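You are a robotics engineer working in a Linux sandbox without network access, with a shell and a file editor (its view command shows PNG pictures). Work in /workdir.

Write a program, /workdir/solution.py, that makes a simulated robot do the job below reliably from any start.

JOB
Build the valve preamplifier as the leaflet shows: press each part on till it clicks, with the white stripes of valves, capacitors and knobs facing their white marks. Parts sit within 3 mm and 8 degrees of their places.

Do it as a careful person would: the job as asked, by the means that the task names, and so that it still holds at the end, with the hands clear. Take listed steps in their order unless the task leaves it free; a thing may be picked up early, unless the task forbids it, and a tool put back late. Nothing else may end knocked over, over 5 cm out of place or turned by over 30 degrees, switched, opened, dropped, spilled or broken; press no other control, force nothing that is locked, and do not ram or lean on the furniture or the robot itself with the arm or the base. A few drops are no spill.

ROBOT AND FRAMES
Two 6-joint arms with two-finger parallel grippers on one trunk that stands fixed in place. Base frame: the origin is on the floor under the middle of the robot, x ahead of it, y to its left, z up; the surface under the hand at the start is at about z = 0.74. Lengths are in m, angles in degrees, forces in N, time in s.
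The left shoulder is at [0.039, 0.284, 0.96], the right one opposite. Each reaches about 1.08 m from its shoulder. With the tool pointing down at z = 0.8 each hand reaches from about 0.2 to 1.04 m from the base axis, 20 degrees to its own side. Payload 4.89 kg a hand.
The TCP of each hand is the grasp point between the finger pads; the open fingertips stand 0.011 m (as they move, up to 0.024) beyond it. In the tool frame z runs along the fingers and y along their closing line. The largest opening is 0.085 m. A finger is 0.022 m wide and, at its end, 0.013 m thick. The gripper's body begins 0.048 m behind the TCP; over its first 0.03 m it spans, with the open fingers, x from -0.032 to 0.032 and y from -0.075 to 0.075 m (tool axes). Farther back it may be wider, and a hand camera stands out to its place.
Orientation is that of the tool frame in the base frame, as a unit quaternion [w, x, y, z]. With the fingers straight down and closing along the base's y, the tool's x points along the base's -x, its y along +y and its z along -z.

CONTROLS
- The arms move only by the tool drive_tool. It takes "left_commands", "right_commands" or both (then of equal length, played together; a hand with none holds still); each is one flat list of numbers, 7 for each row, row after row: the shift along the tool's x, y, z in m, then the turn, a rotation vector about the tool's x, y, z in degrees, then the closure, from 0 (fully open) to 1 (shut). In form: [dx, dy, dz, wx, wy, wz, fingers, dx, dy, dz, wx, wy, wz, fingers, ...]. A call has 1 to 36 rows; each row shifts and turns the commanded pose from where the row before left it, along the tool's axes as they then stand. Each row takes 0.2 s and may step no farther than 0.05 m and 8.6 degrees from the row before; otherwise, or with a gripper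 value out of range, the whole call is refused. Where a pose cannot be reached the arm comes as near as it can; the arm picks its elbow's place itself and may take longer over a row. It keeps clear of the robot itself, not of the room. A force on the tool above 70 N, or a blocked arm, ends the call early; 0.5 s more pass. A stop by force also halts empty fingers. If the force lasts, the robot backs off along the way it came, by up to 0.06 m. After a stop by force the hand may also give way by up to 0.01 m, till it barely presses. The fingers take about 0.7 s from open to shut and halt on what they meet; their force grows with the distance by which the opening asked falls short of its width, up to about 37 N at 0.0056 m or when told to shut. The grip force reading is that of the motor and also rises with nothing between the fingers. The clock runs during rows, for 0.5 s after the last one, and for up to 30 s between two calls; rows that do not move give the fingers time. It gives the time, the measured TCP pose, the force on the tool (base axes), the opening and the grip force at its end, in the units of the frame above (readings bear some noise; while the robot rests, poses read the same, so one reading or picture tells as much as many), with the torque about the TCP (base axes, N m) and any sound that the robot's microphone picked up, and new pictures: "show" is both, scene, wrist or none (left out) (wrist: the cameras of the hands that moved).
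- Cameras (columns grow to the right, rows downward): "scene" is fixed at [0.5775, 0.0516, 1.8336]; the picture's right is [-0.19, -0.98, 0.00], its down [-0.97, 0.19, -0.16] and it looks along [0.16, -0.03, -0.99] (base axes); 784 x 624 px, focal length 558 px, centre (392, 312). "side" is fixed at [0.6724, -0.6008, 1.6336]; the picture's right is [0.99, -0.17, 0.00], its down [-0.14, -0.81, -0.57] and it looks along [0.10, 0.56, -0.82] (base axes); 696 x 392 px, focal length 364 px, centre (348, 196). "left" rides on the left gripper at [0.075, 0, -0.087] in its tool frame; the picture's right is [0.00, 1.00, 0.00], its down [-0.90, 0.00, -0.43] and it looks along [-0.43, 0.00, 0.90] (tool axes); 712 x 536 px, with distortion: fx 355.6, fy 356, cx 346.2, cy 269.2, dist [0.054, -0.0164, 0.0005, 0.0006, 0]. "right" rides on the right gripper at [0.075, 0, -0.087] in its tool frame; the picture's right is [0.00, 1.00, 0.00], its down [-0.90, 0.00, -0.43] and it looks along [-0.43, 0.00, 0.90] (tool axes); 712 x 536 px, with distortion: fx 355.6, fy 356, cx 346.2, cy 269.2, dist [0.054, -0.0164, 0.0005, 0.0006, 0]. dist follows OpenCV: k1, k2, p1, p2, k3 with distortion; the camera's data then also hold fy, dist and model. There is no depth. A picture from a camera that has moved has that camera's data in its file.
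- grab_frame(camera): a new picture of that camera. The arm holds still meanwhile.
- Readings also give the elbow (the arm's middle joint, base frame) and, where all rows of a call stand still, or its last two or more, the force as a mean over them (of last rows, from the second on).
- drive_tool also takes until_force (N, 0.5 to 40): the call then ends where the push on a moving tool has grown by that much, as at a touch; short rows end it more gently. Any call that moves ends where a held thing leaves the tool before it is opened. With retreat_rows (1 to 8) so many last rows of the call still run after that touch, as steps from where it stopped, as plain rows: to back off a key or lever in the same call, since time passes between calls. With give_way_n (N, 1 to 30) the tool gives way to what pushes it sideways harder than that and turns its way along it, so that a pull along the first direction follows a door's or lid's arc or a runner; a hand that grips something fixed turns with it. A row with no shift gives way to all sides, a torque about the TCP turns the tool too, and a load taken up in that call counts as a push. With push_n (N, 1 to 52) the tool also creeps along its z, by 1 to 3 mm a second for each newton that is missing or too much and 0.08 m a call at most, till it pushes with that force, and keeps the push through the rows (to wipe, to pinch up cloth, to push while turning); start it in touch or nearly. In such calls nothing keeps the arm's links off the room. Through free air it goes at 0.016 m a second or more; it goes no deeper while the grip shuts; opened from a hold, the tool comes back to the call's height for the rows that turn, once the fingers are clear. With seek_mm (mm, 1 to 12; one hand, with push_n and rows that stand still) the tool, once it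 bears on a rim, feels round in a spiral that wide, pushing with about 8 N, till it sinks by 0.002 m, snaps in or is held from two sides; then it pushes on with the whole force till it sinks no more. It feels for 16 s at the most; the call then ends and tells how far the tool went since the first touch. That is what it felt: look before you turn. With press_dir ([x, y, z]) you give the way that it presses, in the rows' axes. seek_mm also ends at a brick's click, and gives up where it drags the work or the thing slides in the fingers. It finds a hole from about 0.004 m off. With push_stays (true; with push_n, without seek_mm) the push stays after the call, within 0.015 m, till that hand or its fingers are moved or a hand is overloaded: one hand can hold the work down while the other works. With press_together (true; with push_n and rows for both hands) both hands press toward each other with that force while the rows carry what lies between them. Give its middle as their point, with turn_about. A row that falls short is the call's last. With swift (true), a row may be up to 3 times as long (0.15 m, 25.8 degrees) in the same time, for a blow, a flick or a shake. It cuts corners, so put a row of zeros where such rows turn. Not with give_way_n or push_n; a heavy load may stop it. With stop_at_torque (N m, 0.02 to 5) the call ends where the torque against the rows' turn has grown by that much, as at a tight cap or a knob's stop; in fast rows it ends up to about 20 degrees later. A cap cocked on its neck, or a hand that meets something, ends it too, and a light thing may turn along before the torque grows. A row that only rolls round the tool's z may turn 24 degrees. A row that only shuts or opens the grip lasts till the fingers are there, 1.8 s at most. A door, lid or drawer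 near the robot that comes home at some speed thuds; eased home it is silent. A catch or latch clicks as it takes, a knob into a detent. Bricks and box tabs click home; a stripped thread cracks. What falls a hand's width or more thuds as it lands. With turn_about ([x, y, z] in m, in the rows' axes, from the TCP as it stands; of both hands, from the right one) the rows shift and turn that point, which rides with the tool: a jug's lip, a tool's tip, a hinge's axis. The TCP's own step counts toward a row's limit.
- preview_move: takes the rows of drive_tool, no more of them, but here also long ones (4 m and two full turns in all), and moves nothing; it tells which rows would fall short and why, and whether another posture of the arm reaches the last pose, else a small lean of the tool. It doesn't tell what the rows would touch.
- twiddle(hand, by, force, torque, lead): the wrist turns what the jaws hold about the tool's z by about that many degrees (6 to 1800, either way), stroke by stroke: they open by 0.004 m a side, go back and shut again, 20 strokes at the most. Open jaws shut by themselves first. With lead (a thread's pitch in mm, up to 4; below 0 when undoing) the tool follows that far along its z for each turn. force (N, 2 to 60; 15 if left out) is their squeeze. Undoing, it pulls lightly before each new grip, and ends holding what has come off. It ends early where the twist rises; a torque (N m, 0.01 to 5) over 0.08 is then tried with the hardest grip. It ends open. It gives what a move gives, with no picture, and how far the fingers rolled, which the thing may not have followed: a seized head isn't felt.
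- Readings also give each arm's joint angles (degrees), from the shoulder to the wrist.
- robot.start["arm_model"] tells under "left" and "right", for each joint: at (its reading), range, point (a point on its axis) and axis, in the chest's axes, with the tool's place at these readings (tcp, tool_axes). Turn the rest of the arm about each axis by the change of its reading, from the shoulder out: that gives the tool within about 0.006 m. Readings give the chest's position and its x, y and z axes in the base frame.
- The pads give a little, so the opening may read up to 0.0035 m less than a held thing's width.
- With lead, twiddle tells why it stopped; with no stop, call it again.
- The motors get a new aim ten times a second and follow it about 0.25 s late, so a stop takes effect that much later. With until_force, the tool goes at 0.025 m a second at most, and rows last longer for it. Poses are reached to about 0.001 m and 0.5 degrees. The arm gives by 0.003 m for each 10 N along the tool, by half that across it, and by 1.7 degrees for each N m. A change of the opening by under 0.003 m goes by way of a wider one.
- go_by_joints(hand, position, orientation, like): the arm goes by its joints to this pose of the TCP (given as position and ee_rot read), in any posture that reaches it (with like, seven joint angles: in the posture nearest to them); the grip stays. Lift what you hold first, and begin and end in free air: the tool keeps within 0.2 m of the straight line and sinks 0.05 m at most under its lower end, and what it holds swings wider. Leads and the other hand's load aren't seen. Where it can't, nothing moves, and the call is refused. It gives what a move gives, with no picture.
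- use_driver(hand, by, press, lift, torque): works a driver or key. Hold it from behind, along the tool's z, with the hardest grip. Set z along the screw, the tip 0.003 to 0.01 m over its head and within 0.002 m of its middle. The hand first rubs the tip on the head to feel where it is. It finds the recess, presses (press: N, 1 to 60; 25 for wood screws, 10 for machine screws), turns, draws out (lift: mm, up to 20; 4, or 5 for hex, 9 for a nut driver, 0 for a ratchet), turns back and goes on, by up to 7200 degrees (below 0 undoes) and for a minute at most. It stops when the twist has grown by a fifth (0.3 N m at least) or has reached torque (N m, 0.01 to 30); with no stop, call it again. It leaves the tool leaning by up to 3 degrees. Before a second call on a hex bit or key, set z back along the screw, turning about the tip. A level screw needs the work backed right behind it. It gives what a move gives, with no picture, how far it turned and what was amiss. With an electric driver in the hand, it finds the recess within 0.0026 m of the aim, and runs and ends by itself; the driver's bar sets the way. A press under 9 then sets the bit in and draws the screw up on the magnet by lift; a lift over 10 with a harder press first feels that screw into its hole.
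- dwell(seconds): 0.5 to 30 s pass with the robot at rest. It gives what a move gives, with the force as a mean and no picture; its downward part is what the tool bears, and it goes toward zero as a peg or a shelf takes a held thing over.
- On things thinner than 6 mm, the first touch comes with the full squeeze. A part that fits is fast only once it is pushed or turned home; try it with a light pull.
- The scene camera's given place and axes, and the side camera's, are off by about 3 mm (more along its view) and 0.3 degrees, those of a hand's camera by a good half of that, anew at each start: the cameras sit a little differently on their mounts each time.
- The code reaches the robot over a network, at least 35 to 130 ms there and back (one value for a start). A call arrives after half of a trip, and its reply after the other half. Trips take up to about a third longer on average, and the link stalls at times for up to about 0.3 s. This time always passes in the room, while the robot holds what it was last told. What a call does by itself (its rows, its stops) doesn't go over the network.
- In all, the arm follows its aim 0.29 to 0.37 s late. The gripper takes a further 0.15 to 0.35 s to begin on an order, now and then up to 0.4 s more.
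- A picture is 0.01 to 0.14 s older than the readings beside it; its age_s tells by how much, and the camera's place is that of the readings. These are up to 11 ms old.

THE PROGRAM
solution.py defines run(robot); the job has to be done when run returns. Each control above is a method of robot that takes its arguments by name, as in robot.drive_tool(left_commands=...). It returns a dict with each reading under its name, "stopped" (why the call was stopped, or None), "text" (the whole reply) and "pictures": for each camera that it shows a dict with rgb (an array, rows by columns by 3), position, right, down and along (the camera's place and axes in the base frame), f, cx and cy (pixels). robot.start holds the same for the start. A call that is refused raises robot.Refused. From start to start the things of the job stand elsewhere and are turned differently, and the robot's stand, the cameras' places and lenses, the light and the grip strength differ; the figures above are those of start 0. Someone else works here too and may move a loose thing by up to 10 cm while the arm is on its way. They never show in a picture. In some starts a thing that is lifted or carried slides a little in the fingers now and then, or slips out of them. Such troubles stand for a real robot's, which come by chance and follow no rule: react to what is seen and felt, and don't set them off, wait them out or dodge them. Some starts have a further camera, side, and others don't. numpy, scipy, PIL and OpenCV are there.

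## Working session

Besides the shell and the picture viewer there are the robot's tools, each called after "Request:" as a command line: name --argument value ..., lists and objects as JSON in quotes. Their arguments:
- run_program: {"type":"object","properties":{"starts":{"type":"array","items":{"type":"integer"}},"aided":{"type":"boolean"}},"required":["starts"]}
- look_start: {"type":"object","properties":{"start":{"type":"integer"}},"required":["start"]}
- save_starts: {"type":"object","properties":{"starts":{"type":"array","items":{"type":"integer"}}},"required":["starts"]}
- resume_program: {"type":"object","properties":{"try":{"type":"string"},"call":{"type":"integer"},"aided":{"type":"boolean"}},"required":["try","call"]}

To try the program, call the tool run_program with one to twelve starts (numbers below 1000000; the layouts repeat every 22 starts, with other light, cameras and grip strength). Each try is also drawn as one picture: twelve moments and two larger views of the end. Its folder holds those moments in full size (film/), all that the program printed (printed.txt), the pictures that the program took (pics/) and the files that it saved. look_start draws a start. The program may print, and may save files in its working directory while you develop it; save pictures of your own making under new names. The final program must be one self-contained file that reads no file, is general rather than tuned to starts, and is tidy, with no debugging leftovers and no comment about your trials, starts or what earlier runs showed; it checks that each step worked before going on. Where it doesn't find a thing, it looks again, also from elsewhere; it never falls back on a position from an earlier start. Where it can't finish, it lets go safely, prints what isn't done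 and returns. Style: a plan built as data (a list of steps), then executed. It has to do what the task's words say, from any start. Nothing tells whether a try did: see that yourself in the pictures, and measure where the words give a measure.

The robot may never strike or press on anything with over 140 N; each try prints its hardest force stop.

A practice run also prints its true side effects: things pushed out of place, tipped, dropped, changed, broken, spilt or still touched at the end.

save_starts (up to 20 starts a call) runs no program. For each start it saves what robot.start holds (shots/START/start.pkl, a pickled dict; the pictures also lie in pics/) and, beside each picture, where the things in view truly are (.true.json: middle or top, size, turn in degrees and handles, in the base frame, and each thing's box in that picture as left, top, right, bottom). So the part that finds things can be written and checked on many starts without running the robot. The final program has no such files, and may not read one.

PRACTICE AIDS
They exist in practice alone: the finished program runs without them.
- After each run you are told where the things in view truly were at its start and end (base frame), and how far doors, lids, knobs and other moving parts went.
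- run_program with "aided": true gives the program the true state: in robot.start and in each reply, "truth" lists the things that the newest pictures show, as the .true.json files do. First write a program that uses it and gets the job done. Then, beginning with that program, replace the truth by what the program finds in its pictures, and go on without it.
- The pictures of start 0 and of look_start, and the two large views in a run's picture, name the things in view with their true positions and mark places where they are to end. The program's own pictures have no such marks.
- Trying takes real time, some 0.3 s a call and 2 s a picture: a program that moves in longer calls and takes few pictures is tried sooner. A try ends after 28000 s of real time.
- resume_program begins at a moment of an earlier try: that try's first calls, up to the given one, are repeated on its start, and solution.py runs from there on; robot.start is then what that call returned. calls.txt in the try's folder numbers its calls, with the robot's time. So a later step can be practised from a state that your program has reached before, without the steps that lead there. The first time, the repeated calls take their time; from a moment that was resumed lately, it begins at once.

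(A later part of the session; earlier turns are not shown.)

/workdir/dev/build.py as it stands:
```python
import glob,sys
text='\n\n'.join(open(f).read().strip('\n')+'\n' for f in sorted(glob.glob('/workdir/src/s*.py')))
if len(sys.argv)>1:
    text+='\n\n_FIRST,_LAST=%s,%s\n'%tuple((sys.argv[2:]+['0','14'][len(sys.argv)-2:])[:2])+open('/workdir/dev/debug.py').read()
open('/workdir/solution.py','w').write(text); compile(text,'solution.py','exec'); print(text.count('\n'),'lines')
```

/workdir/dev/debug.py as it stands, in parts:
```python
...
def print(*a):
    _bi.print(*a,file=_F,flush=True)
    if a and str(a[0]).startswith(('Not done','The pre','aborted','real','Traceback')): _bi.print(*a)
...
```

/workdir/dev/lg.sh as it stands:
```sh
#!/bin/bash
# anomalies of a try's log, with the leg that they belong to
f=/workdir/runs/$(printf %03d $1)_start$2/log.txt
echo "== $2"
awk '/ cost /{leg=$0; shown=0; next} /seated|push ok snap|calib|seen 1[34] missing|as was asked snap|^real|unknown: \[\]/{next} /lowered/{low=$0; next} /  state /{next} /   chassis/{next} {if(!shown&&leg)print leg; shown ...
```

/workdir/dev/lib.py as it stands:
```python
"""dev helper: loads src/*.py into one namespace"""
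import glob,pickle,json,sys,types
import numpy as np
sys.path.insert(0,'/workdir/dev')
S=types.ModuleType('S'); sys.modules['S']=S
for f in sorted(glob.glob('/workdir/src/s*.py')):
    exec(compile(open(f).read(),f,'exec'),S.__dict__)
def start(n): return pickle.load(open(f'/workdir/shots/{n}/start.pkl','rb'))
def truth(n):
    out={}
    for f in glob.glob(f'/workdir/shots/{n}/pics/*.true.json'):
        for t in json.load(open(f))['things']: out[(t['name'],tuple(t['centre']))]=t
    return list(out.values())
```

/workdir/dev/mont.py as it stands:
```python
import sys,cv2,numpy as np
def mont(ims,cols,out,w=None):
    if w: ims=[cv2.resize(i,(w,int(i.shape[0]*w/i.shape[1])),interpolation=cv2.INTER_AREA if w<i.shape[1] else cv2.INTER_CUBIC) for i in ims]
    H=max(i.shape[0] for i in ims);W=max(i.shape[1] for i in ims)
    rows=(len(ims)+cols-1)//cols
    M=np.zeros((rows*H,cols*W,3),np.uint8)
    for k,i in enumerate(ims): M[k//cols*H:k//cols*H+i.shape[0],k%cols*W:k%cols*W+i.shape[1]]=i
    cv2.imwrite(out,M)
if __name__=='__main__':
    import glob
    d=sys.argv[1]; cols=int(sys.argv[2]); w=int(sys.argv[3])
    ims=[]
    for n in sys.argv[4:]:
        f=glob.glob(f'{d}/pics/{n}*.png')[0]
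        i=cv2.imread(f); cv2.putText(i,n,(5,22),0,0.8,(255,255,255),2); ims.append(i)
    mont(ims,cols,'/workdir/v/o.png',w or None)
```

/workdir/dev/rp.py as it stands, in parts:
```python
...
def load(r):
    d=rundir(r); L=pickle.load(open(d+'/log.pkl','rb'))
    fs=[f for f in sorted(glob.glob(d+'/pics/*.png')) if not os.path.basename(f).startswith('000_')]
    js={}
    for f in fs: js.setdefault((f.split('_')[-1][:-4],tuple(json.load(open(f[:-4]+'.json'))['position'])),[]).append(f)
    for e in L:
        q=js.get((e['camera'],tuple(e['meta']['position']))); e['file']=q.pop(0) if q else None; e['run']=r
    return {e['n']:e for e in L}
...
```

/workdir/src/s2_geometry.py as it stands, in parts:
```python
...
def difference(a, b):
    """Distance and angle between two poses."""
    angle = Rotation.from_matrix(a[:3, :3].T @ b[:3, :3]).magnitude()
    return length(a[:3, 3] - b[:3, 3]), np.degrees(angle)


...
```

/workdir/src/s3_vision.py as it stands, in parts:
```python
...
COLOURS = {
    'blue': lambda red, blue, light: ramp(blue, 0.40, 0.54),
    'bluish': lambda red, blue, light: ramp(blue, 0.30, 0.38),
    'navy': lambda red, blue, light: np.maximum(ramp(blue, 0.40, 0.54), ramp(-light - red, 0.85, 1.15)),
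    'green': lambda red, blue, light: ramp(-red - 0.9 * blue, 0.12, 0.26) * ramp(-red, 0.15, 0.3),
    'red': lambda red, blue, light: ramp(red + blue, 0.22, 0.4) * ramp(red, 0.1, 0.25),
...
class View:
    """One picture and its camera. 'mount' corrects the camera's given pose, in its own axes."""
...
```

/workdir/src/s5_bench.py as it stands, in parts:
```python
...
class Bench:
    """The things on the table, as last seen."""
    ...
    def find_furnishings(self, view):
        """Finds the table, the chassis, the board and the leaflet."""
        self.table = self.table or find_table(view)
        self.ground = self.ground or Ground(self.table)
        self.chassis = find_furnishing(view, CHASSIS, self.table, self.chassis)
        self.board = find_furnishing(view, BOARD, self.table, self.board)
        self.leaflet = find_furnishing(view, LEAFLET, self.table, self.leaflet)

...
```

```bash
cd /workdir; cat dev/rp.py | head -60; ls runs | tail -5; ls runs/025* | head; grep -n "def parking" -A8 src/*.py
```

```text
"""replay helpers: entries of a run's log with their pictures"""
from lib import *
import cv2,time,os
from mont import mont
KIND={k.name:k for k in (*S.KINDS,S.CHASSIS,S.BOARD,S.LEAFLET)}
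NM={'valve':'valve','shield':'valve shield','green transformer':'transformer','yellow transformer':'transformer','capacitor':'capacitor','black knob':'large knob','red knob':'small knob'}
def rundir(r): return glob.glob('/workdir/runs/%03d_start%d'%r if isinstance(r,tuple) else '/workdir/runs/%03d_*'%r)[0]
def load(r):
    d=rundir(r); L=pickle.load(open(d+'/log.pkl','rb'))
    fs=[f for f in sorted(glob.glob(d+'/pics/*.png')) if not os.path.basename(f).startswith('000_')]
    js={}
    for f in fs: js.setdefault((f.split('_')[-1][:-4],tuple(json.load(open(f[:-4]+'.json'))['position'])),[]).append(f)
    for e in L:
        q=js.get((e['camera'],tuple(e['meta']['position']))); e['file']=q.pop(0) if q else None; e['run']=r
    return {e['n']:e for e in L}
def thing(d):
    if not d: return None
    t=S.Thing(KIND[d['kind']],d['pose'].copy())
    for k in ('seen_from','knows_top','knows_face','setbacks'): setattr(t,k,d[k])
    t.certainty=d.get('certainty',0.); t.spread=d.get('spread',t.spread); t.blank_sides=list(d['blank_sides']); t.looks=list(d['looks']); return t
def bench(e):
    d=e['bench']; b=S.Bench(); b.table=S.Solid(d['table'] if np.shape(d['table'])==(4,4) else S.pose_at([.925,0,.74]),S.TABLE_HALF,-.2,.2)
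    b.ground=S.Ground(b.table); b.upset={KIND[k] for k in d.get('upset',())}
    b.clutter=[S.Solid(p,h[:2],-h[2],h[2]) for p,h in d.get('clutter',())]
    for k in ('chassis','board','leaflet','held'): setattr(b,k,thing(d[k]))
    b.loose=[thing(t) for t in d['loose']]; b.done=[s for n in d['done'] for s in S.PLAN if s.name==n]; return b
def view(e,L=None):
    p=dict(e['meta'],rgb=cv2.imread(e['file'])[...,::-1]); a=e['arm']
    if not a: return S.View(p,e['scene_mount'])
    m=a['mount']
    if m is None: m=next((x['arm']['mount'] for x in (L or {}).values() if x['camera']==e['camera'] and x['arm']['mount'] is not None),np.zeros(6))
    w,sh=S.wood_colour(p['rgb']); v=S.View(p,m,w if sh>.1 or a['wood'] is None else a['wood']); v.screens=S.gripper_solids(a['pose'],a['width']); return v
def tthing(t,k):
    R=S.turn(S.Z,t['yaw']+(90 if 'knob' in k.name else -90))
    if t['tilt']>20: R=R@S.turn(S.Y,t['tilt'])@S.turn(S.Z,90)
    return S.Thing(k,S.pose_at(np.array(t['centre'])-R[:,2]*(k.height-k.pins)/2,R),.2,knows_top=True,knows_face=True)
def crop(v,c,half=.06,size=240,outlines=(),text=None):
    """enlarged crop round a world point, with outlines [(kind,pose,colour)]"""
    px=v.project(np.array(c)); h=half*v.scale(np.array(c)); k=size/(2*h)
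    M=np.array([[k,0,size/2-k*px[0]],[0,k,size/2-k*px[1]]]); im=cv2.warpAffine(v.rgb[...,::-1].astype(np.uint8),M,(size,size),flags=cv2.INTER_CUBIC)
    for kind,pose,col in outlines:
        for p in S.Outline(v,kind,pose).pixels@M[:,:2].T+M[:,2]: cv2.circle(im,(int(round(p[0])),int(round(p[1]))),1 if size>300 else 0,col,-1)
    if text: cv2.putText(im,text,(3,13),0,.42,(0,0,0),3); cv2.putText(im,text,(3,13),0,.42,(255,255,255),1)
    return im
def sheet(ims,cols,out='/workdir/v/o.png'):
    ims=ims+[np.zeros_like(ims[0])]*(-len(ims)%cols); cv2.imwrite(out,np.vstack([np.hstack(ims[i:i+cols]) for i in range(0,len(ims),cols)]))

def nearest_truth(e,k,c,r=.04):
    ts=[t for t in e['truth'] if t['name']==NM[k.name] and S.length(np.array(t['centre'])-c)<r]
    return min(ts,key=lambda t:S.length(np.array(t['centre'])-c)) if ts else None
def held_crop(e,L,size=300):
    k=KIND[e['bench']['held']['kind']]; P=e['arm']['pose']@e['arm']['load']
    return crop(view(e,L),S.apply(P,[0,0,k.height/2]),.04,size,[(k,P,(0,255,0))],str(e['n']))
def part_crops(L,ns,k,xy,size=250,half=.05):
    out=[]
    for n in ns:
        e=L[n]; b=bench(e); v=view(e,L); ps=[p for p in b.loose if p.kind is k and S.length(p.centre[:2]-xy)<.04]
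        c=ps[0].centre if ps else np.array([*xy,.755])
        if not v.sees(c[None])[0] or S.length(c-v.eye)>.33: continue
        t=nearest_truth(e,k,c); ol=[]
026_start218
026_start219
026_start220
026_start221
026_start222
runs/025_start201:
calls.txt
film
film.png
pics
printed.txt
solution.py

runs/025_start202:
calls.txt
src/s2_geometry.py:231:def parking(hand):
src/s2_geometry.py-232-    return pose_at([0.40, 0.50 * SIDES[hand], 1.03], turn(Z, 180.0) @ DOWNWARD)
src/s2_geometry.py-233-
src/s2_geometry.py-234-
src/s2_geometry.py-235-def own_body(hand):
src/s2_geometry.py-236-    """The trunk and the other arm, parked."""
src/s2_geometry.py-237-    return [Solid(np.eye(4), (0.16, 0.22), 0.0, 1.1), Solid(pose_at([0.24, -0.50 * SIDES[hand], 0.0]), (0.27, 0.14), 0.99, 1.6)]
src/s2_geometry.py-238-
src/s2_geometry.py-239-
```

```bash
cd /workdir; ls runs/026_start213/pics | head -8; cat > dev/t_first2.py <<'E'
from lib import *
import cv2,os
part=int(sys.argv[1]); lit=S.COLOURS['lit']
ds=sorted(glob.glob('/workdir/runs/0[12]*_start*'))[part::2]; cnt=0; low=[]
for d in ds:
    fs=[f for f in sorted(glob.glob(d+'/pics/*_scene.png')) if not os.path.basename(f).startswith('000_')]
    if not fs: continue
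    f=fs[0]; meta=json.load(open(f[:-4]+'.json')); p=dict(meta,rgb=cv2.imread(f)[...,::-1])
    out=[]
    for fn in (lambda r,b,l: np.ones_like(l), lit):
        S.COLOURS['lit']=fn; v=S.View(p); b=S.Bench(); b.find_furnishings(v); out.append(b)
    cnt+=1
    for k in ('chassis','board','leaflet'):
        a,b=(getattr(o,k) for o in out)
        if (a is None)!=(b is None) or (a and (S.difference(a.pose,b.pose)[0]>.002 or S.difference(a.pose,b.pose)[1]>1)): print(d,k,a and b and S.difference(a.pose,b.pose),flush=True)
print(cnt,'compared')
E
(timeout 560 dev/dv t_first2.py 0 > /tmp/f0.txt 2>&1 &  timeout 560 dev/dv t_first2.py 1 > /tmp/f1.txt 2>&1; wait); cat /tmp/f0.txt /tmp/f1.txt | tail -20
```

```text
000_left.json
000_left.png
000_right.json
000_right.png
000_scene.json
000_scene.png
000_side.json
000_side.png
38 compared
38 compared
```

```bash
cd /workdir; python3 dev/build.py debug; rm -rf /tmp/src_v19; cp -r src /tmp/src_v19
```

```text
2526 lines
```

Request:
run_program --starts '[223,224,225,226,227,228,229,230,231,232,233,234]' --aided true

```text
start 223: the program ran to its end; ended at 1182 s after 462 calls; force stops 0; side effects: none; picture: runs/030_start223/film.png
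truly, at the start (base frame, m): preamp chassis middle [0.799, 0.032, 0.774], turned -91.0 degrees; valve middle [0.669, 0.134, 0.78], turned 137.0 degrees; valve shield middle [0.719, -0.307, 0.774], turned -43.0 degrees; valve middle [0.781, 0.246, 0.785], turned -116.0 degrees; valve shield middle [0.948, -0.21, 0.774], turned 82.0 degrees; valve middle [0.636, 0.217, 0.78], turned 134.0 degrees; valve shield middle [1.041, -0.288, 0.774], turned 60.0 degrees; transformer middle [0.939, 0.089, 0.774], turned -147.0 degrees; transformer middle [0.924, 0.243, 0.779], turned -97.0 degrees; capacitor middle [0.632, 0.003, 0.753], turned -63.0 degrees; capacitor middle [0.669, 0.451, 0.754], turned -14.0 degrees; large knob middle [0.896, -0.343, 0.75], turned 100.0 degrees; small knob middle [0.642, -0.236, 0.75], turned -147.0 degrees; small knob middle [0.892, -0.218, 0.75], turned -14.0 degrees; large knob middle [0.72, -0.165, 0.75], turned -51.0 degrees; valve board middle [0.817, 0.281, 0.748], turned -91.0 degrees
truly, at the end (base frame, m): preamp chassis middle [0.799, 0.032, 0.774], turned -91.0 degrees; valve middle [0.852, 0.088, 0.838], turned -93.0 degrees; valve shield middle [0.851, 0.03, 0.828], turned 9.0 degrees; valve middle [0.851, 0.031, 0.838], turned -91.0 degrees; valve shield middle [0.85, -0.028, 0.828], turned 164.0 degrees; valve middle [0.849, -0.028, 0.838], turned -90.0 degrees; valve shield middle [0.852, 0.088, 0.828], turned 112.0 degrees; transformer middle [0.853, 0.149, 0.832], turned 89.0 degrees; transformer middle [0.848, -0.088, 0.832], turned -91.0 degrees; capacitor middle [0.793, -0.056, 0.824], turned -91.0 degrees; capacitor middle [0.797, 0.12, 0.824], turned -91.0 degrees; large knob middle [0.74, -0.079, 0.807],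 turned -91.0 degrees; small knob middle [0.744, 0.073, 0.807], turned -91.0 degrees; small knob middle [0.742, -0.007, 0.807], turned -92.0 degrees; large knob middle [0.745, 0.145, 0.807], turned -91.0 degrees
The preamplifier is built.
real 2179 in robot calls 1553 pictures 79

start 224: the program ran to its end; ended at 1083 s after 368 calls; force stops 0; side effects: none; picture: runs/030_start224/film.png
truly, at the start (base frame, m): preamp chassis middle [0.798, -0.073, 0.774], turned -90.0 degrees; valve middle [0.652, -0.029, 0.78], turned -116.0 degrees; valve shield middle [0.832, -0.425, 0.774], turned -135.0 degrees; valve middle [1.011, -0.093, 0.78], turned 12.0 degrees; valve shield middle [0.721, -0.367, 0.774], turned 171.0 degrees; valve middle [0.946, -0.032, 0.78], turned 147.0 degrees; valve shield middle [0.664, -0.11, 0.774], turned 81.0 degrees; transformer middle [0.681, 0.318, 0.774], turned 123.0 degrees; transformer middle [0.918, 0.134, 0.779], turned -96.0 degrees; capacitor middle [0.668, 0.06, 0.754], turned 143.0 degrees; capacitor middle [0.832, 0.327, 0.754], turned 85.0 degrees; large knob middle [0.801, -0.336, 0.75], turned -144.0 degrees; small knob middle [0.939, -0.136, 0.75], turned -62.0 degrees; small knob middle [0.886, -0.302, 0.75], turned 100.0 degrees; large knob middle [0.637, -0.275, 0.75], turned -136.0 degrees; valve board middle [0.81, 0.17, 0.748], turned -90.0 degrees
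truly, at the end (base frame, m): preamp chassis middle [0.797, -0.073, 0.774], turned -90.0 degrees; valve middle [0.849, -0.073, 0.838], turned -89.0 degrees; valve shield middle [0.849, -0.015, 0.828], turned -61.0 degrees; valve middle [0.849, -0.015, 0.838], turned -90.0 degrees; valve shield middle [0.849, -0.131, 0.828], turned -144.0 degrees; valve middle [0.849, -0.131, 0.838], turned -90.0 degrees; valve shield middle [0.849, -0.073, 0.828], turned 110.0 degrees; transformer middle [0.85, 0.046, 0.832], turned 90.0 degrees; transformer middle [0.849, -0.191, 0.832], turned 90.0 degrees; capacitor middle [0.793, -0.161, 0.824], turned -90.0 degrees; capacitor middle [0.794, 0.015, 0.823], turned -90.0 degrees; large knob middle [0.741, -0.185, 0.807], turned -90.0 degrees; small knob middle [0.741, -0.033, 0.807], turned -90.0 degrees; small knob middle [0.741, -0.113, 0.807], turned -90.0 degrees; large knob middle [0.742, 0.039, 0.807], turned -90.0 degrees
The preamplifier is built.
real 1937 in robot calls 1249 pictures 85

start 225: the program ran to its end; ended at 898 s after 322 calls; force stops 0; side effects: none; picture: runs/030_start225/film.png
truly, at the start (base frame, m): preamp chassis middle [0.88, -0.125, 0.774], turned 97.0 degrees; valve middle [0.719, -0.112, 0.78], turned 82.0 degrees; valve shield middle [1.043, -0.298, 0.774], turned -158.0 degrees; valve middle [0.724, 0.28, 0.78], turned -49.0 degrees; valve shield middle [0.983, -0.38, 0.774], turned 120.0 degrees; valve middle [0.867, 0.108, 0.785], turned -52.0 degrees; valve shield middle [0.649, -0.359, 0.774], turned 147.0 degrees; transformer middle [0.879, 0.307, 0.774], turned 88.0 degrees; transformer middle [0.94, 0.113, 0.779], turned -93.0 degrees; capacitor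 middle [0.663, 0.218, 0.754], turned 131.0 degrees; capacitor middle [0.644, 0.056, 0.754], turned -138.0 degrees; large knob middle [0.686, -0.049, 0.75], turned 109.0 degrees; small knob middle [0.759, -0.319, 0.75], turned -45.0 degrees; small knob middle [0.724, -0.368, 0.75], turned 83.0 degrees; large knob middle [0.648, -0.199, 0.75], turned 89.0 degrees; valve board middle [0.83, 0.142, 0.748], turned -87.0 degrees
truly, at the end (base frame, m): preamp chassis middle [0.88, -0.125, 0.774], turned 97.0 degrees; valve middle [0.829, -0.131, 0.838], turned 98.0 degrees; valve shield middle [0.822, -0.074, 0.828], turned 149.0 degrees; valve middle [0.822, -0.074, 0.838], turned 97.0 degrees; valve shield middle [0.835, -0.189, 0.828], turned -173.0 degrees; valve middle [0.835, -0.189, 0.838], turned 96.0 degrees; valve shield middle [0.829, -0.131, 0.828], turned -161.0 degrees; transformer middle [0.842, -0.249, 0.832], turned 97.0 degrees; transformer middle [0.815, -0.014, 0.832], turned -83.0 degrees; capacitor middle [0.874, -0.037, 0.824], turned 97.0 degrees; capacitor middle [0.895, -0.212, 0.824], turned 97.0 degrees; large knob middle [0.949, -0.23, 0.807], turned 97.0 degrees; small knob middle [0.931, -0.079, 0.807], turned 96.0 degrees; small knob middle [0.941, -0.158, 0.807], turned 97.0 degrees; large knob middle [0.923, -0.008, 0.807], turned 97.0 degrees
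The preamplifier is built.
real 1632 in robot calls 995 pictures 66

start 226: the program ran to its end; ended at 1094 s after 397 calls; force stops 0; side effects: none; picture: runs/030_start226/film.png
truly, at the start (base frame, m): preamp chassis middle [0.85, -0.03, 0.774], turned -90.0 degrees; valve middle [0.997, 0.002, 0.78], turned -126.0 degrees; valve shield middle [0.714, -0.107, 0.774], turned 90.0 degrees; valve middle [0.769, 0.342, 0.78], turned -111.0 degrees; valve shield middle [0.769, -0.241, 0.774], turned -18.0 degrees; valve middle [0.841, 0.351, 0.78], turned -6.0 degrees; valve shield middle [0.873, -0.401, 0.774], turned -107.0 degrees; transformer middle [0.939, 0.379, 0.774], turned -100.0 degrees; transformer middle [1.0, -0.133, 0.774], turned 171.0 degrees; capacitor middle [0.677, 0.107, 0.753], turned 83.0 degrees; capacitor middle [0.715, 0.029, 0.753], turned -99.0 degrees; large knob middle [0.681, -0.346, 0.75], turned 172.0 degrees; small knob middle [0.728, -0.006, 0.75], turned -169.0 degrees; small knob middle [0.694, -0.204, 0.75], turned 160.0 degrees; large knob middle [1.066, -0.277, 0.75], turned 117.0 degrees
truly, at the end (base frame, m): preamp chassis middle [0.849, -0.03, 0.774], turned -90.0 degrees; valve middle [0.901, -0.03, 0.838], turned -89.0 degrees; valve shield middle [0.901, -0.03, 0.828], turned 135.0 degrees; valve middle [0.901, -0.088, 0.838], turned -90.0 degrees; valve shield middle [0.901, 0.028, 0.828], turned -47.0 degrees; valve middle [0.901, 0.028, 0.838], turned -89.0 degrees; valve shield middle [0.901, -0.088, 0.828], turned -37.0 degrees; transformer middle [0.902, 0.088, 0.832], turned 90.0 degrees; transformer middle [0.902, -0.148, 0.832], turned -90.0 degrees; capacitor middle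 [0.845, 0.058, 0.824], turned -90.0 degrees; capacitor middle [0.845, -0.118, 0.824], turned -90.0 degrees; large knob middle [0.793, 0.082, 0.807], turned -90.0 degrees; small knob middle [0.793, 0.01, 0.807], turned -90.0 degrees; small knob middle [0.793, -0.07, 0.807], turned -89.0 degrees; large knob middle [0.794, -0.142, 0.807], turned -90.0 degrees
The preamplifier is built.
real 1905 in robot calls 1254 pictures 79

start 227: the program ran to its end; ended at 1086 s after 392 calls; force stops 0; side effects: none; picture: runs/030_start227/film.png
truly, at the start (base frame, m): preamp chassis middle [0.803, -0.02, 0.774], turned -86.0 degrees; valve middle [1.0, 0.087, 0.78], turned -6.0 degrees; valve shield middle [0.735, -0.441, 0.774], turned -158.0 degrees; valve middle [0.654, 0.019, 0.78], turned -39.0 degrees; valve shield middle [0.906, -0.32, 0.774], turned 66.0 degrees; valve middle [1.001, 0.033, 0.78], turned 156.0 degrees; valve shield middle [0.928, -0.236, 0.774], turned 104.0 degrees; transformer middle [0.98, -0.057, 0.774], turned -65.0 degrees; transformer middle [0.669, 0.341, 0.774], turned 52.0 degrees; capacitor middle [0.642, 0.289, 0.754], turned 10.0 degrees; capacitor middle [0.841, 0.35, 0.754], turned -56.0 degrees; large knob middle [0.861, -0.238, 0.75], turned -58.0 degrees; small knob middle [0.667, -0.247, 0.75], turned -148.0 degrees; small knob middle [0.741, -0.235, 0.75], turned -14.0 degrees; large knob middle [0.662, -0.084, 0.75], turned -16.0 degrees; valve board middle [0.81, 0.22, 0.748], turned -90.0 degrees
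truly, at the end (base frame, m): preamp chassis middle [0.803, -0.02, 0.774], turned -86.0 degrees; valve middle [0.851, 0.041, 0.838], turned -87.0 degrees; valve shield middle [0.854, -0.016, 0.828], turned -79.0 degrees; valve middle [0.854, -0.016, 0.838], turned -87.0 degrees; valve shield middle [0.851, 0.042, 0.828], turned 134.0 degrees; valve middle [0.858, -0.074, 0.838], turned -87.0 degrees; valve shield middle [0.858, -0.074, 0.828], turned 168.0 degrees; transformer middle [0.847, 0.102, 0.832], turned 94.0 degrees; transformer middle [0.862, -0.134, 0.832], turned 94.0 degrees; capacitor middle [0.793, 0.068, 0.824], turned -86.0 degrees; capacitor middle [0.804, -0.108, 0.824], turned -86.0 degrees; large knob middle [0.74, 0.089, 0.807], turned -86.0 degrees; small knob middle [0.744, 0.017, 0.807], turned -86.0 degrees; small knob middle [0.749, -0.063, 0.807], turned -87.0 degrees; large knob middle [0.754, -0.135, 0.807], turned -87.0 degrees
The preamplifier is built.
real 1865 in robot calls 1209 pictures 84

start 228: the program ran to its end; ended at 798 s after 304 calls; force stops 0; side effects: none; picture: runs/030_start228/film.png
truly, at the start (base frame, m): preamp chassis middle [0.785, -0.155, 0.774], turned -88.0 degrees; valve middle [0.65, -0.054, 0.78], turned -111.0 degrees; valve shield middle [0.719, -0.393, 0.774], turned 39.0 degrees; valve middle [1.012, 0.005, 0.78], turned -111.0 degrees; valve shield middle [0.909, -0.476, 0.774], turned -72.0 degrees; valve middle [0.75, 0.305, 0.78], turned 26.0 degrees; valve shield middle [0.855, -0.363, 0.774], turned 55.0 degrees; transformer middle [0.927, 0.265, 0.774], turned -170.0 degrees; transformer middle [0.985, -0.122, 0.774], turned -65.0 degrees; capacitor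 middle [0.774, 0.27, 0.754], turned -101.0 degrees; capacitor middle [0.783, 0.231, 0.754], turned 75.0 degrees; large knob middle [0.665, -0.48, 0.75], turned 90.0 degrees; small knob middle [0.647, -0.391, 0.75], turned 147.0 degrees; small knob middle [0.638, -0.202, 0.75], turned -96.0 degrees; large knob middle [0.927, -0.231, 0.75], turned 89.0 degrees; valve board middle [0.81, 0.12, 0.748], turned -90.0 degrees
truly, at the end (base frame, m): preamp chassis middle [0.784, -0.155, 0.774], turned -88.0 degrees; valve middle [0.839, -0.21, 0.838], turned -87.0 degrees; valve shield middle [0.839, -0.211, 0.828], turned 102.0 degrees; valve middle [0.834, -0.095, 0.838], turned -89.0 degrees; valve shield middle [0.836, -0.153, 0.828], turned -9.0 degrees; valve middle [0.837, -0.153, 0.838], turned -89.0 degrees; valve shield middle [0.834, -0.095, 0.828], turned 102.0 degrees; transformer middle [0.832, -0.036, 0.832], turned 92.0 degrees; transformer middle [0.841, -0.271, 0.832], turned -88.0 degrees; capacitor middle [0.777, -0.068, 0.824], turned -88.0 degrees; capacitor middle [0.784, -0.244, 0.824], turned -88.0 degrees; large knob middle [0.724, -0.046, 0.807], turned -88.0 degrees; small knob middle [0.73, -0.198, 0.807], turned -87.0 degrees; small knob middle [0.727, -0.118, 0.807], turned -88.0 degrees; large knob middle [0.733, -0.27, 0.807], turned -88.0 degrees
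The preamplifier is built.
real 1501 in robot calls 896 pictures 61

start 229: the program ran to its end; ended at 903 s after 309 calls; force stops 0; side effects: none; picture: runs/030_start229/film.png
truly, at the start (base frame, m): preamp chassis middle [0.856, -0.132, 0.774], turned -1.0 degrees; valve middle [0.652, -0.106, 0.78], turned -37.0 degrees; valve shield middle [0.747, -0.453, 0.774], turned 70.0 degrees; valve middle [0.812, 0.236, 0.78], turned 123.0 degrees; valve shield middle [0.967, -0.513, 0.774], turned 17.0 degrees; valve middle [0.659, -0.241, 0.78], turned -152.0 degrees; valve shield middle [0.821, -0.289, 0.774], turned 45.0 degrees; transformer middle [0.831, 0.147, 0.779], turned -77.0 degrees; transformer middle [0.727, 0.28, 0.774], turned -22.0 degrees; capacitor middle [0.621, -0.053, 0.753], turned -56.0 degrees; capacitor middle [1.011, 0.146, 0.754], turned -24.0 degrees; large knob middle [0.948, -0.402, 0.75], turned -17.0 degrees; small knob middle [0.748, -0.333, 0.75], turned -161.0 degrees; small knob middle [0.683, -0.302, 0.75], turned 152.0 degrees; large knob middle [0.801, -0.548, 0.75], turned 120.0 degrees; valve board middle [0.789, 0.107, 0.748], turned -85.0 degrees
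truly, at the end (base frame, m): preamp chassis middle [0.856, -0.132, 0.774], turned -1.0 degrees; valve middle [0.858, -0.08, 0.838], turned -1.0 degrees; valve shield middle [0.799, -0.079, 0.828], turned 98.0 degrees; valve middle [0.799, -0.079, 0.838], turned 0.0 degrees; valve shield middle [0.915, -0.081, 0.828], turned 45.0 degrees; valve middle [0.915, -0.081, 0.838], turned -1.0 degrees; valve shield middle [0.857, -0.08, 0.828], turned 59.0 degrees; transformer middle [0.739, -0.078, 0.832], turned -1.0 degrees; transformer middle [0.975, -0.082, 0.832], turned 179.0 degrees; capacitor middle [0.768, -0.135, 0.824], turned -1.0 degrees; capacitor middle [0.944, -0.138, 0.824], turned -1.0 degrees; large knob middle [0.743, -0.186, 0.807], turned -1.0 degrees; small knob middle [0.815, -0.188, 0.807], turned -2.0 degrees; small knob middle [0.895, -0.189, 0.807], turned -1.0 degrees; large knob middle [0.967, -0.19, 0.807], turned -2.0 degrees
The preamplifier is built.
real 1632 in robot calls 1078 pictures 61

start 230: the program ran to its end; ended at 823 s after 287 calls; force stops 0; side effects: none; picture: runs/030_start230/film.png
truly, at the start (base frame, m): preamp chassis middle [0.842, 0.084, 0.774], turned 179.0 degrees; valve middle [0.685, -0.082, 0.78], turned 20.0 degrees; valve shield middle [0.77, -0.101, 0.774], turned 136.0 degrees; valve middle [0.636, 0.226, 0.78], turned 56.0 degrees; valve shield middle [0.877, -0.139, 0.774], turned -163.0 degrees; valve middle [0.794, 0.495, 0.78], turned 167.0 degrees; valve shield middle [0.686, -0.259, 0.774], turned -91.0 degrees; transformer middle [0.855, 0.356, 0.779], turned -82.0 degrees; transformer middle [0.94, 0.474, 0.774], turned 109.0 degrees; capacitor middle [0.645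, 0.327, 0.754], turned -1.0 degrees; capacitor middle [0.768, 0.415, 0.754], turned -58.0 degrees; large knob middle [0.943, -0.117, 0.75], turned 86.0 degrees; small knob middle [0.652, -0.032, 0.75], turned -13.0 degrees; small knob middle [0.918, -0.235, 0.75], turned 3.0 degrees; large knob middle [0.801, -0.215, 0.75], turned 13.0 degrees; valve board middle [0.81, 0.32, 0.748], turned -90.0 degrees
truly, at the end (base frame, m): preamp chassis middle [0.842, 0.084, 0.774], turned 179.0 degrees; valve middle [0.784, 0.034, 0.838], turned 179.0 degrees; valve shield middle [0.841, 0.032, 0.828], turned 150.0 degrees; valve middle [0.899, 0.031, 0.838], turned 178.0 degrees; valve shield middle [0.783, 0.033, 0.828], turned -149.0 degrees; valve middle [0.841, 0.032, 0.838], turned -180.0 degrees; valve shield middle [0.899, 0.031, 0.828], turned -62.0 degrees; transformer middle [0.96, 0.03, 0.832], turned 179.0 degrees; transformer middle [0.723, 0.034, 0.832], turned 179.0 degrees; capacitor middle [0.93, 0.087, 0.824], turned 179.0 degrees; capacitor middle [0.754, 0.089, 0.824], turned 179.0 degrees; large knob middle [0.731, 0.142, 0.807], turned 179.0 degrees; small knob middle [0.883, 0.139, 0.807], turned 179.0 degrees; small knob middle [0.803, 0.141, 0.807], turned 179.0 degrees; large knob middle [0.955, 0.138, 0.807], turned 179.0 degrees
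The preamplifier is built.
real 1533 in robot calls 923 pictures 62

start 231: the program ran to its end; ended at 858 s after 321 calls; force stops 0; side effects: none; picture: runs/030_start231/film.png
truly, at the start (base frame, m): preamp chassis middle [0.795, -0.13, 0.774], turned -90.0 degrees; valve middle [0.656, 0.017, 0.78], turned 49.0 degrees; valve shield middle [0.973, -0.439, 0.774], turned 14.0 degrees; valve middle [0.772, 0.091, 0.785], turned -117.0 degrees; valve shield middle [0.937, -0.127, 0.774], turned 159.0 degrees; valve middle [0.988, 0.041, 0.78], turned -39.0 degrees; valve shield middle [0.657, -0.239, 0.774], turned -59.0 degrees; transformer middle [0.74, 0.287, 0.774], turned 159.0 degrees; transformer middle [0.978, -0.038, 0.774], turned 28.0 degrees; capacitor middle [0.667, 0.24, 0.753], turned -160.0 degrees; capacitor middle [0.993, 0.11, 0.754], turned 99.0 degrees; large knob middle [0.864, -0.343, 0.75], turned -165.0 degrees; small knob middle [0.895, -0.408, 0.75], turned -159.0 degrees; small knob middle [0.686, -0.342, 0.75], turned -22.0 degrees; large knob middle [0.693, -0.536, 0.75], turned 136.0 degrees; valve board middle [0.809, 0.126, 0.748], turned -92.0 degrees
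truly, at the end (base frame, m): preamp chassis middle [0.795, -0.13, 0.774], turned -90.0 degrees; valve middle [0.846, -0.188, 0.838], turned -89.0 degrees; valve shield middle [0.846, -0.072, 0.828], turned 89.0 degrees; valve middle [0.847, -0.13, 0.838], turned -89.0 degrees; valve shield middle [0.847, -0.188, 0.828], turned -35.0 degrees; valve middle [0.846, -0.071, 0.838], turned -90.0 degrees; valve shield middle [0.847, -0.13, 0.828], turned -13.0 degrees; transformer middle [0.846, -0.012, 0.832], turned 90.0 degrees; transformer middle [0.847, -0.248, 0.832], turned -90.0 degrees; capacitor middle [0.791, -0.218, 0.824], turned -90.0 degrees; capacitor middle [0.79, -0.042, 0.824], turned -90.0 degrees; large knob middle [0.739, -0.242, 0.807], turned -90.0 degrees; small knob middle [0.738, -0.09, 0.807], turned -89.0 degrees; small knob middle [0.739, -0.17, 0.807], turned -91.0 degrees; large knob middle [0.738, -0.018, 0.807], turned -89.0 degrees
The preamplifier is built.
real 1506 in robot calls 933 pictures 62

start 232: the program ran to its end; ended at 900 s after 311 calls; force stops 0; side effects: none; picture: runs/030_start232/film.png
truly, at the start (base frame, m): preamp chassis middle [0.798, -0.102, 0.774], turned -93.0 degrees; valve middle [0.993, -0.119, 0.78], turned -48.0 degrees; valve shield middle [0.883, -0.351, 0.774], turned -83.0 degrees; valve middle [0.63, -0.047, 0.78], turned -101.0 degrees; valve shield middle [0.648, -0.236, 0.774], turned -57.0 degrees; valve middle [0.961, -0.006, 0.78], turned -16.0 degrees; valve shield middle [0.912, -0.516, 0.774], turned -150.0 degrees; transformer middle [1.076, 0.158, 0.774], turned 147.0 degrees; transformer middle [0.752, 0.301, 0.774], turned -50.0 degrees; capacitor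 middle [0.671, 0.026, 0.754], turned -93.0 degrees; capacitor middle [0.775, 0.206, 0.771], turned -60.0 degrees; large knob middle [0.731, -0.319, 0.75], turned -23.0 degrees; small knob middle [0.642, -0.125, 0.75], turned 131.0 degrees; small knob middle [0.714, -0.459, 0.75], turned -103.0 degrees; large knob middle [0.979, -0.207, 0.75], turned -124.0 degrees; valve board middle [0.81, 0.17, 0.748], turned -90.0 degrees
truly, at the end (base frame, m): preamp chassis middle [0.798, -0.102, 0.774], turned -93.0 degrees; valve middle [0.853, -0.046, 0.839], turned -93.0 degrees; valve shield middle [0.847, -0.163, 0.828], turned -40.0 degrees; valve middle [0.85, -0.105, 0.838], turned -92.0 degrees; valve shield middle [0.853, -0.047, 0.828], turned -76.0 degrees; valve middle [0.846, -0.163, 0.838], turned -92.0 degrees; valve shield middle [0.85, -0.105, 0.828], turned -93.0 degrees; transformer middle [0.856, 0.013, 0.832], turned 87.0 degrees; transformer middle [0.844, -0.223, 0.832], turned 87.0 degrees; capacitor middle [0.789, -0.19, 0.824], turned -93.0 degrees; capacitor middle [0.798, -0.014, 0.824], turned -93.0 degrees; large knob middle [0.748, 0.013, 0.807], turned -93.0 degrees; small knob middle [0.74, -0.139, 0.807], turned -93.0 degrees; small knob middle [0.744, -0.059, 0.807], turned -94.0 degrees; large knob middle [0.736, -0.211, 0.807], turned -93.0 degrees
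The preamplifier is built.
real 1563 in robot calls 945 pictures 63

start 233: the program ran to its end; ended at 1182 s after 432 calls; force stops 0; side effects: none; picture: runs/030_start233/film.png
truly, at the start (base frame, m): preamp chassis middle [0.824, -0.096, 0.774], turned 180.0 degrees; valve middle [0.906, 0.25, 0.78], turned -106.0 degrees; valve shield middle [0.731, -0.36, 0.774], turned 84.0 degrees; valve middle [0.797, 0.224, 0.78], turned -117.0 degrees; valve shield middle [0.835, -0.315, 0.774], turned 8.0 degrees; valve middle [0.622, -0.033, 0.78], turned 154.0 degrees; valve shield middle [0.844, -0.496, 0.774], turned 48.0 degrees; transformer middle [0.855, 0.156, 0.779], turned -82.0 degrees; transformer middle [1.008, 0.155, 0.774], turned -96.0 degrees; capacitor middle [0.679, 0.254, 0.754], turned -89.0 degrees; capacitor middle [1.03, -0.018, 0.754], turned -170.0 degrees; large knob middle [0.965, -0.522, 0.75], turned 112.0 degrees; small knob middle [0.652, -0.281, 0.75], turned -2.0 degrees; small knob middle [0.741, -0.288, 0.75], turned 46.0 degrees; large knob middle [0.982, -0.392, 0.75], turned 16.0 degrees; valve board middle [0.81, 0.12, 0.748], turned -90.0 degrees
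truly, at the end (base frame, m): preamp chassis middle [0.823, -0.096, 0.774], turned 180.0 degrees; valve middle [0.765, -0.147, 0.838], turned -179.0 degrees; valve shield middle [0.765, -0.147, 0.828], turned 14.0 degrees; valve middle [0.881, -0.148, 0.838], turned 179.0 degrees; valve shield middle [0.881, -0.148, 0.828], turned 22.0 degrees; valve middle [0.823, -0.147, 0.838], turned -179.0 degrees; valve shield middle [0.823, -0.148, 0.828], turned 73.0 degrees; transformer middle [0.941, -0.148, 0.832], turned 0.0 degrees; transformer middle [0.705, -0.147, 0.832], turned 180.0 degrees; capacitor middle [0.911, -0.092, 0.824], turned 180.0 degrees; capacitor middle [0.735, -0.091, 0.824], turned 180.0 degrees; large knob middle [0.936, -0.04, 0.807], turned 180.0 degrees; small knob middle [0.864, -0.04, 0.807], turned 178.0 degrees; small knob middle [0.784, -0.039, 0.807], turned 179.0 degrees; large knob middle [0.712, -0.039, 0.807], turned 179.0 degrees
The preamplifier is built.
real 2023 in robot calls 1363 pictures 100

start 234: the program ran to its end; ended at 918 s after 351 calls; force stops 0; side effects: none; picture: runs/030_start234/film.png
truly, at the start (base frame, m): preamp chassis middle [0.793, 0.035, 0.774], turned -89.0 degrees; valve middle [0.644, 0.17, 0.78], turned 82.0 degrees; valve shield middle [1.088, -0.217, 0.774], turned 23.0 degrees; valve middle [0.696, 0.416, 0.78], turned 121.0 degrees; valve shield middle [0.868, -0.197, 0.774], turned -153.0 degrees; valve middle [0.634, 0.304, 0.78], turned 3.0 degrees; valve shield middle [0.701, -0.216, 0.774], turned -145.0 degrees; transformer middle [0.835, 0.404, 0.774], turned -168.0 degrees; transformer middle [0.946, 0.049, 0.774], turned -103.0 degrees; capacitor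 middle [0.635, 0.046, 0.754], turned -20.0 degrees; capacitor middle [0.939, 0.157, 0.754], turned 20.0 degrees; large knob middle [0.708, -0.312, 0.75], turned -52.0 degrees; small knob middle [0.665, -0.067, 0.75], turned -61.0 degrees; small knob middle [0.951, -0.122, 0.75], turned 131.0 degrees; large knob middle [0.98, -0.054, 0.75], turned -18.0 degrees; valve board middle [0.81, 0.27, 0.748], turned -90.0 degrees
truly, at the end (base frame, m): preamp chassis middle [0.793, 0.035, 0.774], turned -89.0 degrees; valve middle [0.844, 0.094, 0.838], turned -90.0 degrees; valve shield middle [0.846, -0.022, 0.828], turned 68.0 degrees; valve middle [0.846, -0.022, 0.838], turned -89.0 degrees; valve shield middle [0.845, 0.036, 0.828], turned -93.0 degrees; valve middle [0.845, 0.036, 0.838], turned -89.0 degrees; valve shield middle [0.844, 0.094, 0.828], turned -174.0 degrees; transformer middle [0.843, 0.154, 0.832], turned 91.0 degrees; transformer middle [0.846, -0.082, 0.832], turned 91.0 degrees; capacitor middle [0.79, -0.053, 0.824], turned -89.0 degrees; capacitor middle [0.787, 0.123, 0.824], turned -89.0 degrees; large knob middle [0.735, 0.146, 0.807], turned -90.0 degrees; small knob middle [0.736, 0.074, 0.807], turned -90.0 degrees; small knob middle [0.737, -0.006, 0.807], turned -89.0 degrees; large knob middle [0.738, -0.078, 0.807], turned -89.0 degrees
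The preamplifier is built.
real 1744 in robot calls 1120 pictures 64
```

```bash
cd /workdir; for s in 223 224 225 226 227 228 229 230 231 232 233 234; do echo "== $s: $(grep -c Setback runs/030_start$s/printed.txt)"; W=150 dev/lg.sh 30 $s 8; done 2>&1 | cut -c1-160 | head -90; ls runs/030_start223/film
```

```text
== 223: 0
== 223
 22 88 board lost
 43 151 prepared; unknown: [('capacitor[0.628, 0.002, 0.753]L', True, False)]
123 389 shield V1: shield[0.949, -0.209, 0.774] right tilt 15 h 62 w 44 seat cost 0.5
140 426 r pop F [-0.4, 0.6, 0.5] w 0.0429
140 426 draw out 0.0175 True [-0.4 0.6 0.5]
Setback: shield V1 did not click
153 456 shield V1: shield[1.042, -0.288, 0.774] right tilt 30 h 61 w 44 seat cost 0.8
171 506 LOOSENED ['shield V2', 'shield V1']
== 224: 0
== 224
 35 143 board lost
 55 216 prepared; unknown: [('capacitor[0.67, 0.063, 0.753]L', True, False), ('capacitor[0.837, 0.325, 0.753]L', True, False), ('valve[0.944, -0.032, 
202 641 transformer OUTPUT: yellow transformer[0.918, 0.133, 0.785] left tilt 45 h 57 w 37 seat cost 2.3
208 663 l the held thing left the tool F [1.0, 1.5, -1.8] w 0.0002
Setback: the left arm was stopped on its way
210 668 seen +yellow transformer[1.018, -0.079, 0.78]
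354 1051 knob LEVEL: black knob[0.8, -0.336, 0.75] right tilt 0 h 32 w 34 seat cost 0.4
The preamplifier is built.
== 225: 0
== 225
 48 175 prepared; unknown: [('capacitor[0.641, 0.061, 0.753]L', True, False), ('capacitor[0.668, 0.222, 0.753]L', True, False)]
154 466 transformer INPUT: green transformer[0.748, 0.325, 0.78] right tilt 30 h 44 w 37 seat cost 0.6
152 463 lowered 0.1 err[0.0, 0.0, 1.0] yaw-180 tilt0/0
Setback: did not close on the green transformer
164 499 seen -green transformer[0.747, 0.324, 0.78] +green transformer[0.77, 0.374, 0.78]
306 862 knob LEVEL: black knob[0.648, -0.199, 0.75] right tilt 15 h 31 w 34 seat cost 1.0
The preamplifier is built.
== 226: 0
== 226
 63 232 seen -shield[0.873, -0.401, 0.774] +shield[0.927, -0.433, 0.774]
 65 235 prepared; unknown: [('valve[0.998, 0.002, 0.786]', True, False), ('valve[0.769, 0.342, 0.786]', True, False)]
379 1054 knob LEVEL: black knob[0.803, -0.265, 0.75] right tilt 0 h 32 w 34 seat cost 0.6
The preamplifier is built.
== 227: 0
== 227
 54 194 prepared; unknown: [('capacitor[0.836, 0.346, 0.753]L', True, False), ('valve[1.0, 0.033, 0.786]', True, False), ('valve[0.999, 0.086, 0.786]'
201 605 transformer INPUT: green transformer[0.752, -0.334, 0.78] right tilt 30 h 44 w 37 seat cost 0.9
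198 599 lowered 12.8 err[-0.0, -0.0, 0.0] yaw-14 tilt0/0
Setback: did not close on the green transformer
210 630 seen -green transformer[0.752, -0.334, 0.78] +green transformer[0.679, -0.385, 0.78]
228 677 transformer INPUT: green transformer[0.752, -0.335, 0.78] left tilt 45 h 42 w 37 seat cost 0.7
236 703 l the held thing left the tool thud F [1.2, 0.1, -0.5] w 0.0
Setback: the left arm was stopped on its way
== 228: 0
== 228
 47 176 prepared; unknown: [('capacitor[0.767, 0.27, 0.753]L', True, False), ('valve[0.65, -0.055, 0.786]', True, False)]
 82 276 valve V3: valve[0.649, -0.054, 0.786] right tilt 0 h 50 w 30 seat cost 0.4
 93 309 lowered 7.1 err[-0.0, -0.0, -1.0] yaw-1 tilt0/1
 94 318 r push ok F [0.1, -1.5, -1.2] w 0.0282 [-0.0004, 0.0022, -0.0035]
 95 319 bore down 20.0 depth 2.4 went [0.1, 0.0, -2.4] [-0.1 -0.8 0.8] True True
287 758 knob LEVEL: black knob[0.927, -0.23, 0.75] right tilt 0 h 32 w 34 seat cost 0.7
The preamplifier is built.
== 229: 0
== 229
 30 116 seen -valve[0.64, -0.127, 0.755]L +valve[0.65, -0.107, 0.786]
 47 172 valve V2: valve[0.651, -0.106, 0.786] right tilt 15 h 50 w 30 seat cost 0.4
 57 214 lowered 10.6 err[-3.0, -2.0, -0.0] yaw-1 tilt0/1
 58 232 r push F [-0.2, 0.1, 13.0] w 0.028 [-0.0032, -0.0029, -0.0016]
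 60 234 draw out 0.0062 True [1.5 0.3 2.4]
 65 240 lowered 10.2 notruth
 66 257 r push F [1.2, 1.8, 7.5] w 0.0276 [0.0029, -0.0047, -0.0003]
 68 260 draw out 0.0051 True [-0.3 0.5 0.8]
== 230: 0
== 230
 47 173 prepared; unknown: [('capacitor[0.646, 0.321, 0.753]L', True, False)]
269 778 knob LEVEL: black knob[0.943, -0.118, 0.75] right tilt 15 h 31 w 34 seat cost 0.7
The preamplifier is built.
== 231: 0
== 231
 47 171 prepared; unknown: [('valve[0.657, 0.017, 0.786]', True, False)]
305 825 knob LEVEL: black knob[0.864, -0.343, 0.75] right tilt 0 h 32 w 34 seat cost 0.4
The preamplifier is built.
== 232: 0
== 232
 43 161 prepared; unknown: [('valve[0.959, -0.005, 0.786]', True, False)]
223 702 right capacitor: capacitor[0.792, -0.405, 0.753]L right tilt 60 h 34 w 26 seat cost 2.8
221 699 lowered -0.0 err[0.0, -0.0, 0.0] yaw-88 tilt90/90
Setback: the capacitor has left the fingers
231 720 r the held thing left the tool F [-1.1, -0.4, -0.1] w 0.0001
233 724 seen +capacitor[0.758, -0.382, 0.753]L
294 866 knob LEVEL: black knob[0.979, -0.206, 0.75] right tilt 15 h 31 w 34 seat cost 0.8
The preamplifier is built.
== 233: 0
== 233
 49 167 prepared; unknown: [('capacitor[1.029, -0.024, 0.753]L', True, False)]
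 49 167 valve V2: capacitor[1.029, -0.024, 0.753]L right NUDGE lean 38 axis -79 way [-8.8, 44.1, 0.0] cost 0
 56 199 nudged, expect capacitor[1.02, 0.018, 0.753]L truth [([1.038, 0.005, 0.753], -178.0, 90)]
 63 221 valve V2: capacitor[1.037, -0.001, 0.753]L right NUDGE lean 38 axis -88 way [-1.0, 30.0, 0.0] cost 0
00_0s.png
01_30s.png
02_102s.png
03_138s.png
04_221s.png
05_289s.png
06_409s.png
07_495s.png
08_696s.png
09_823s.png
10_1073s.png
11_1182s.png
```

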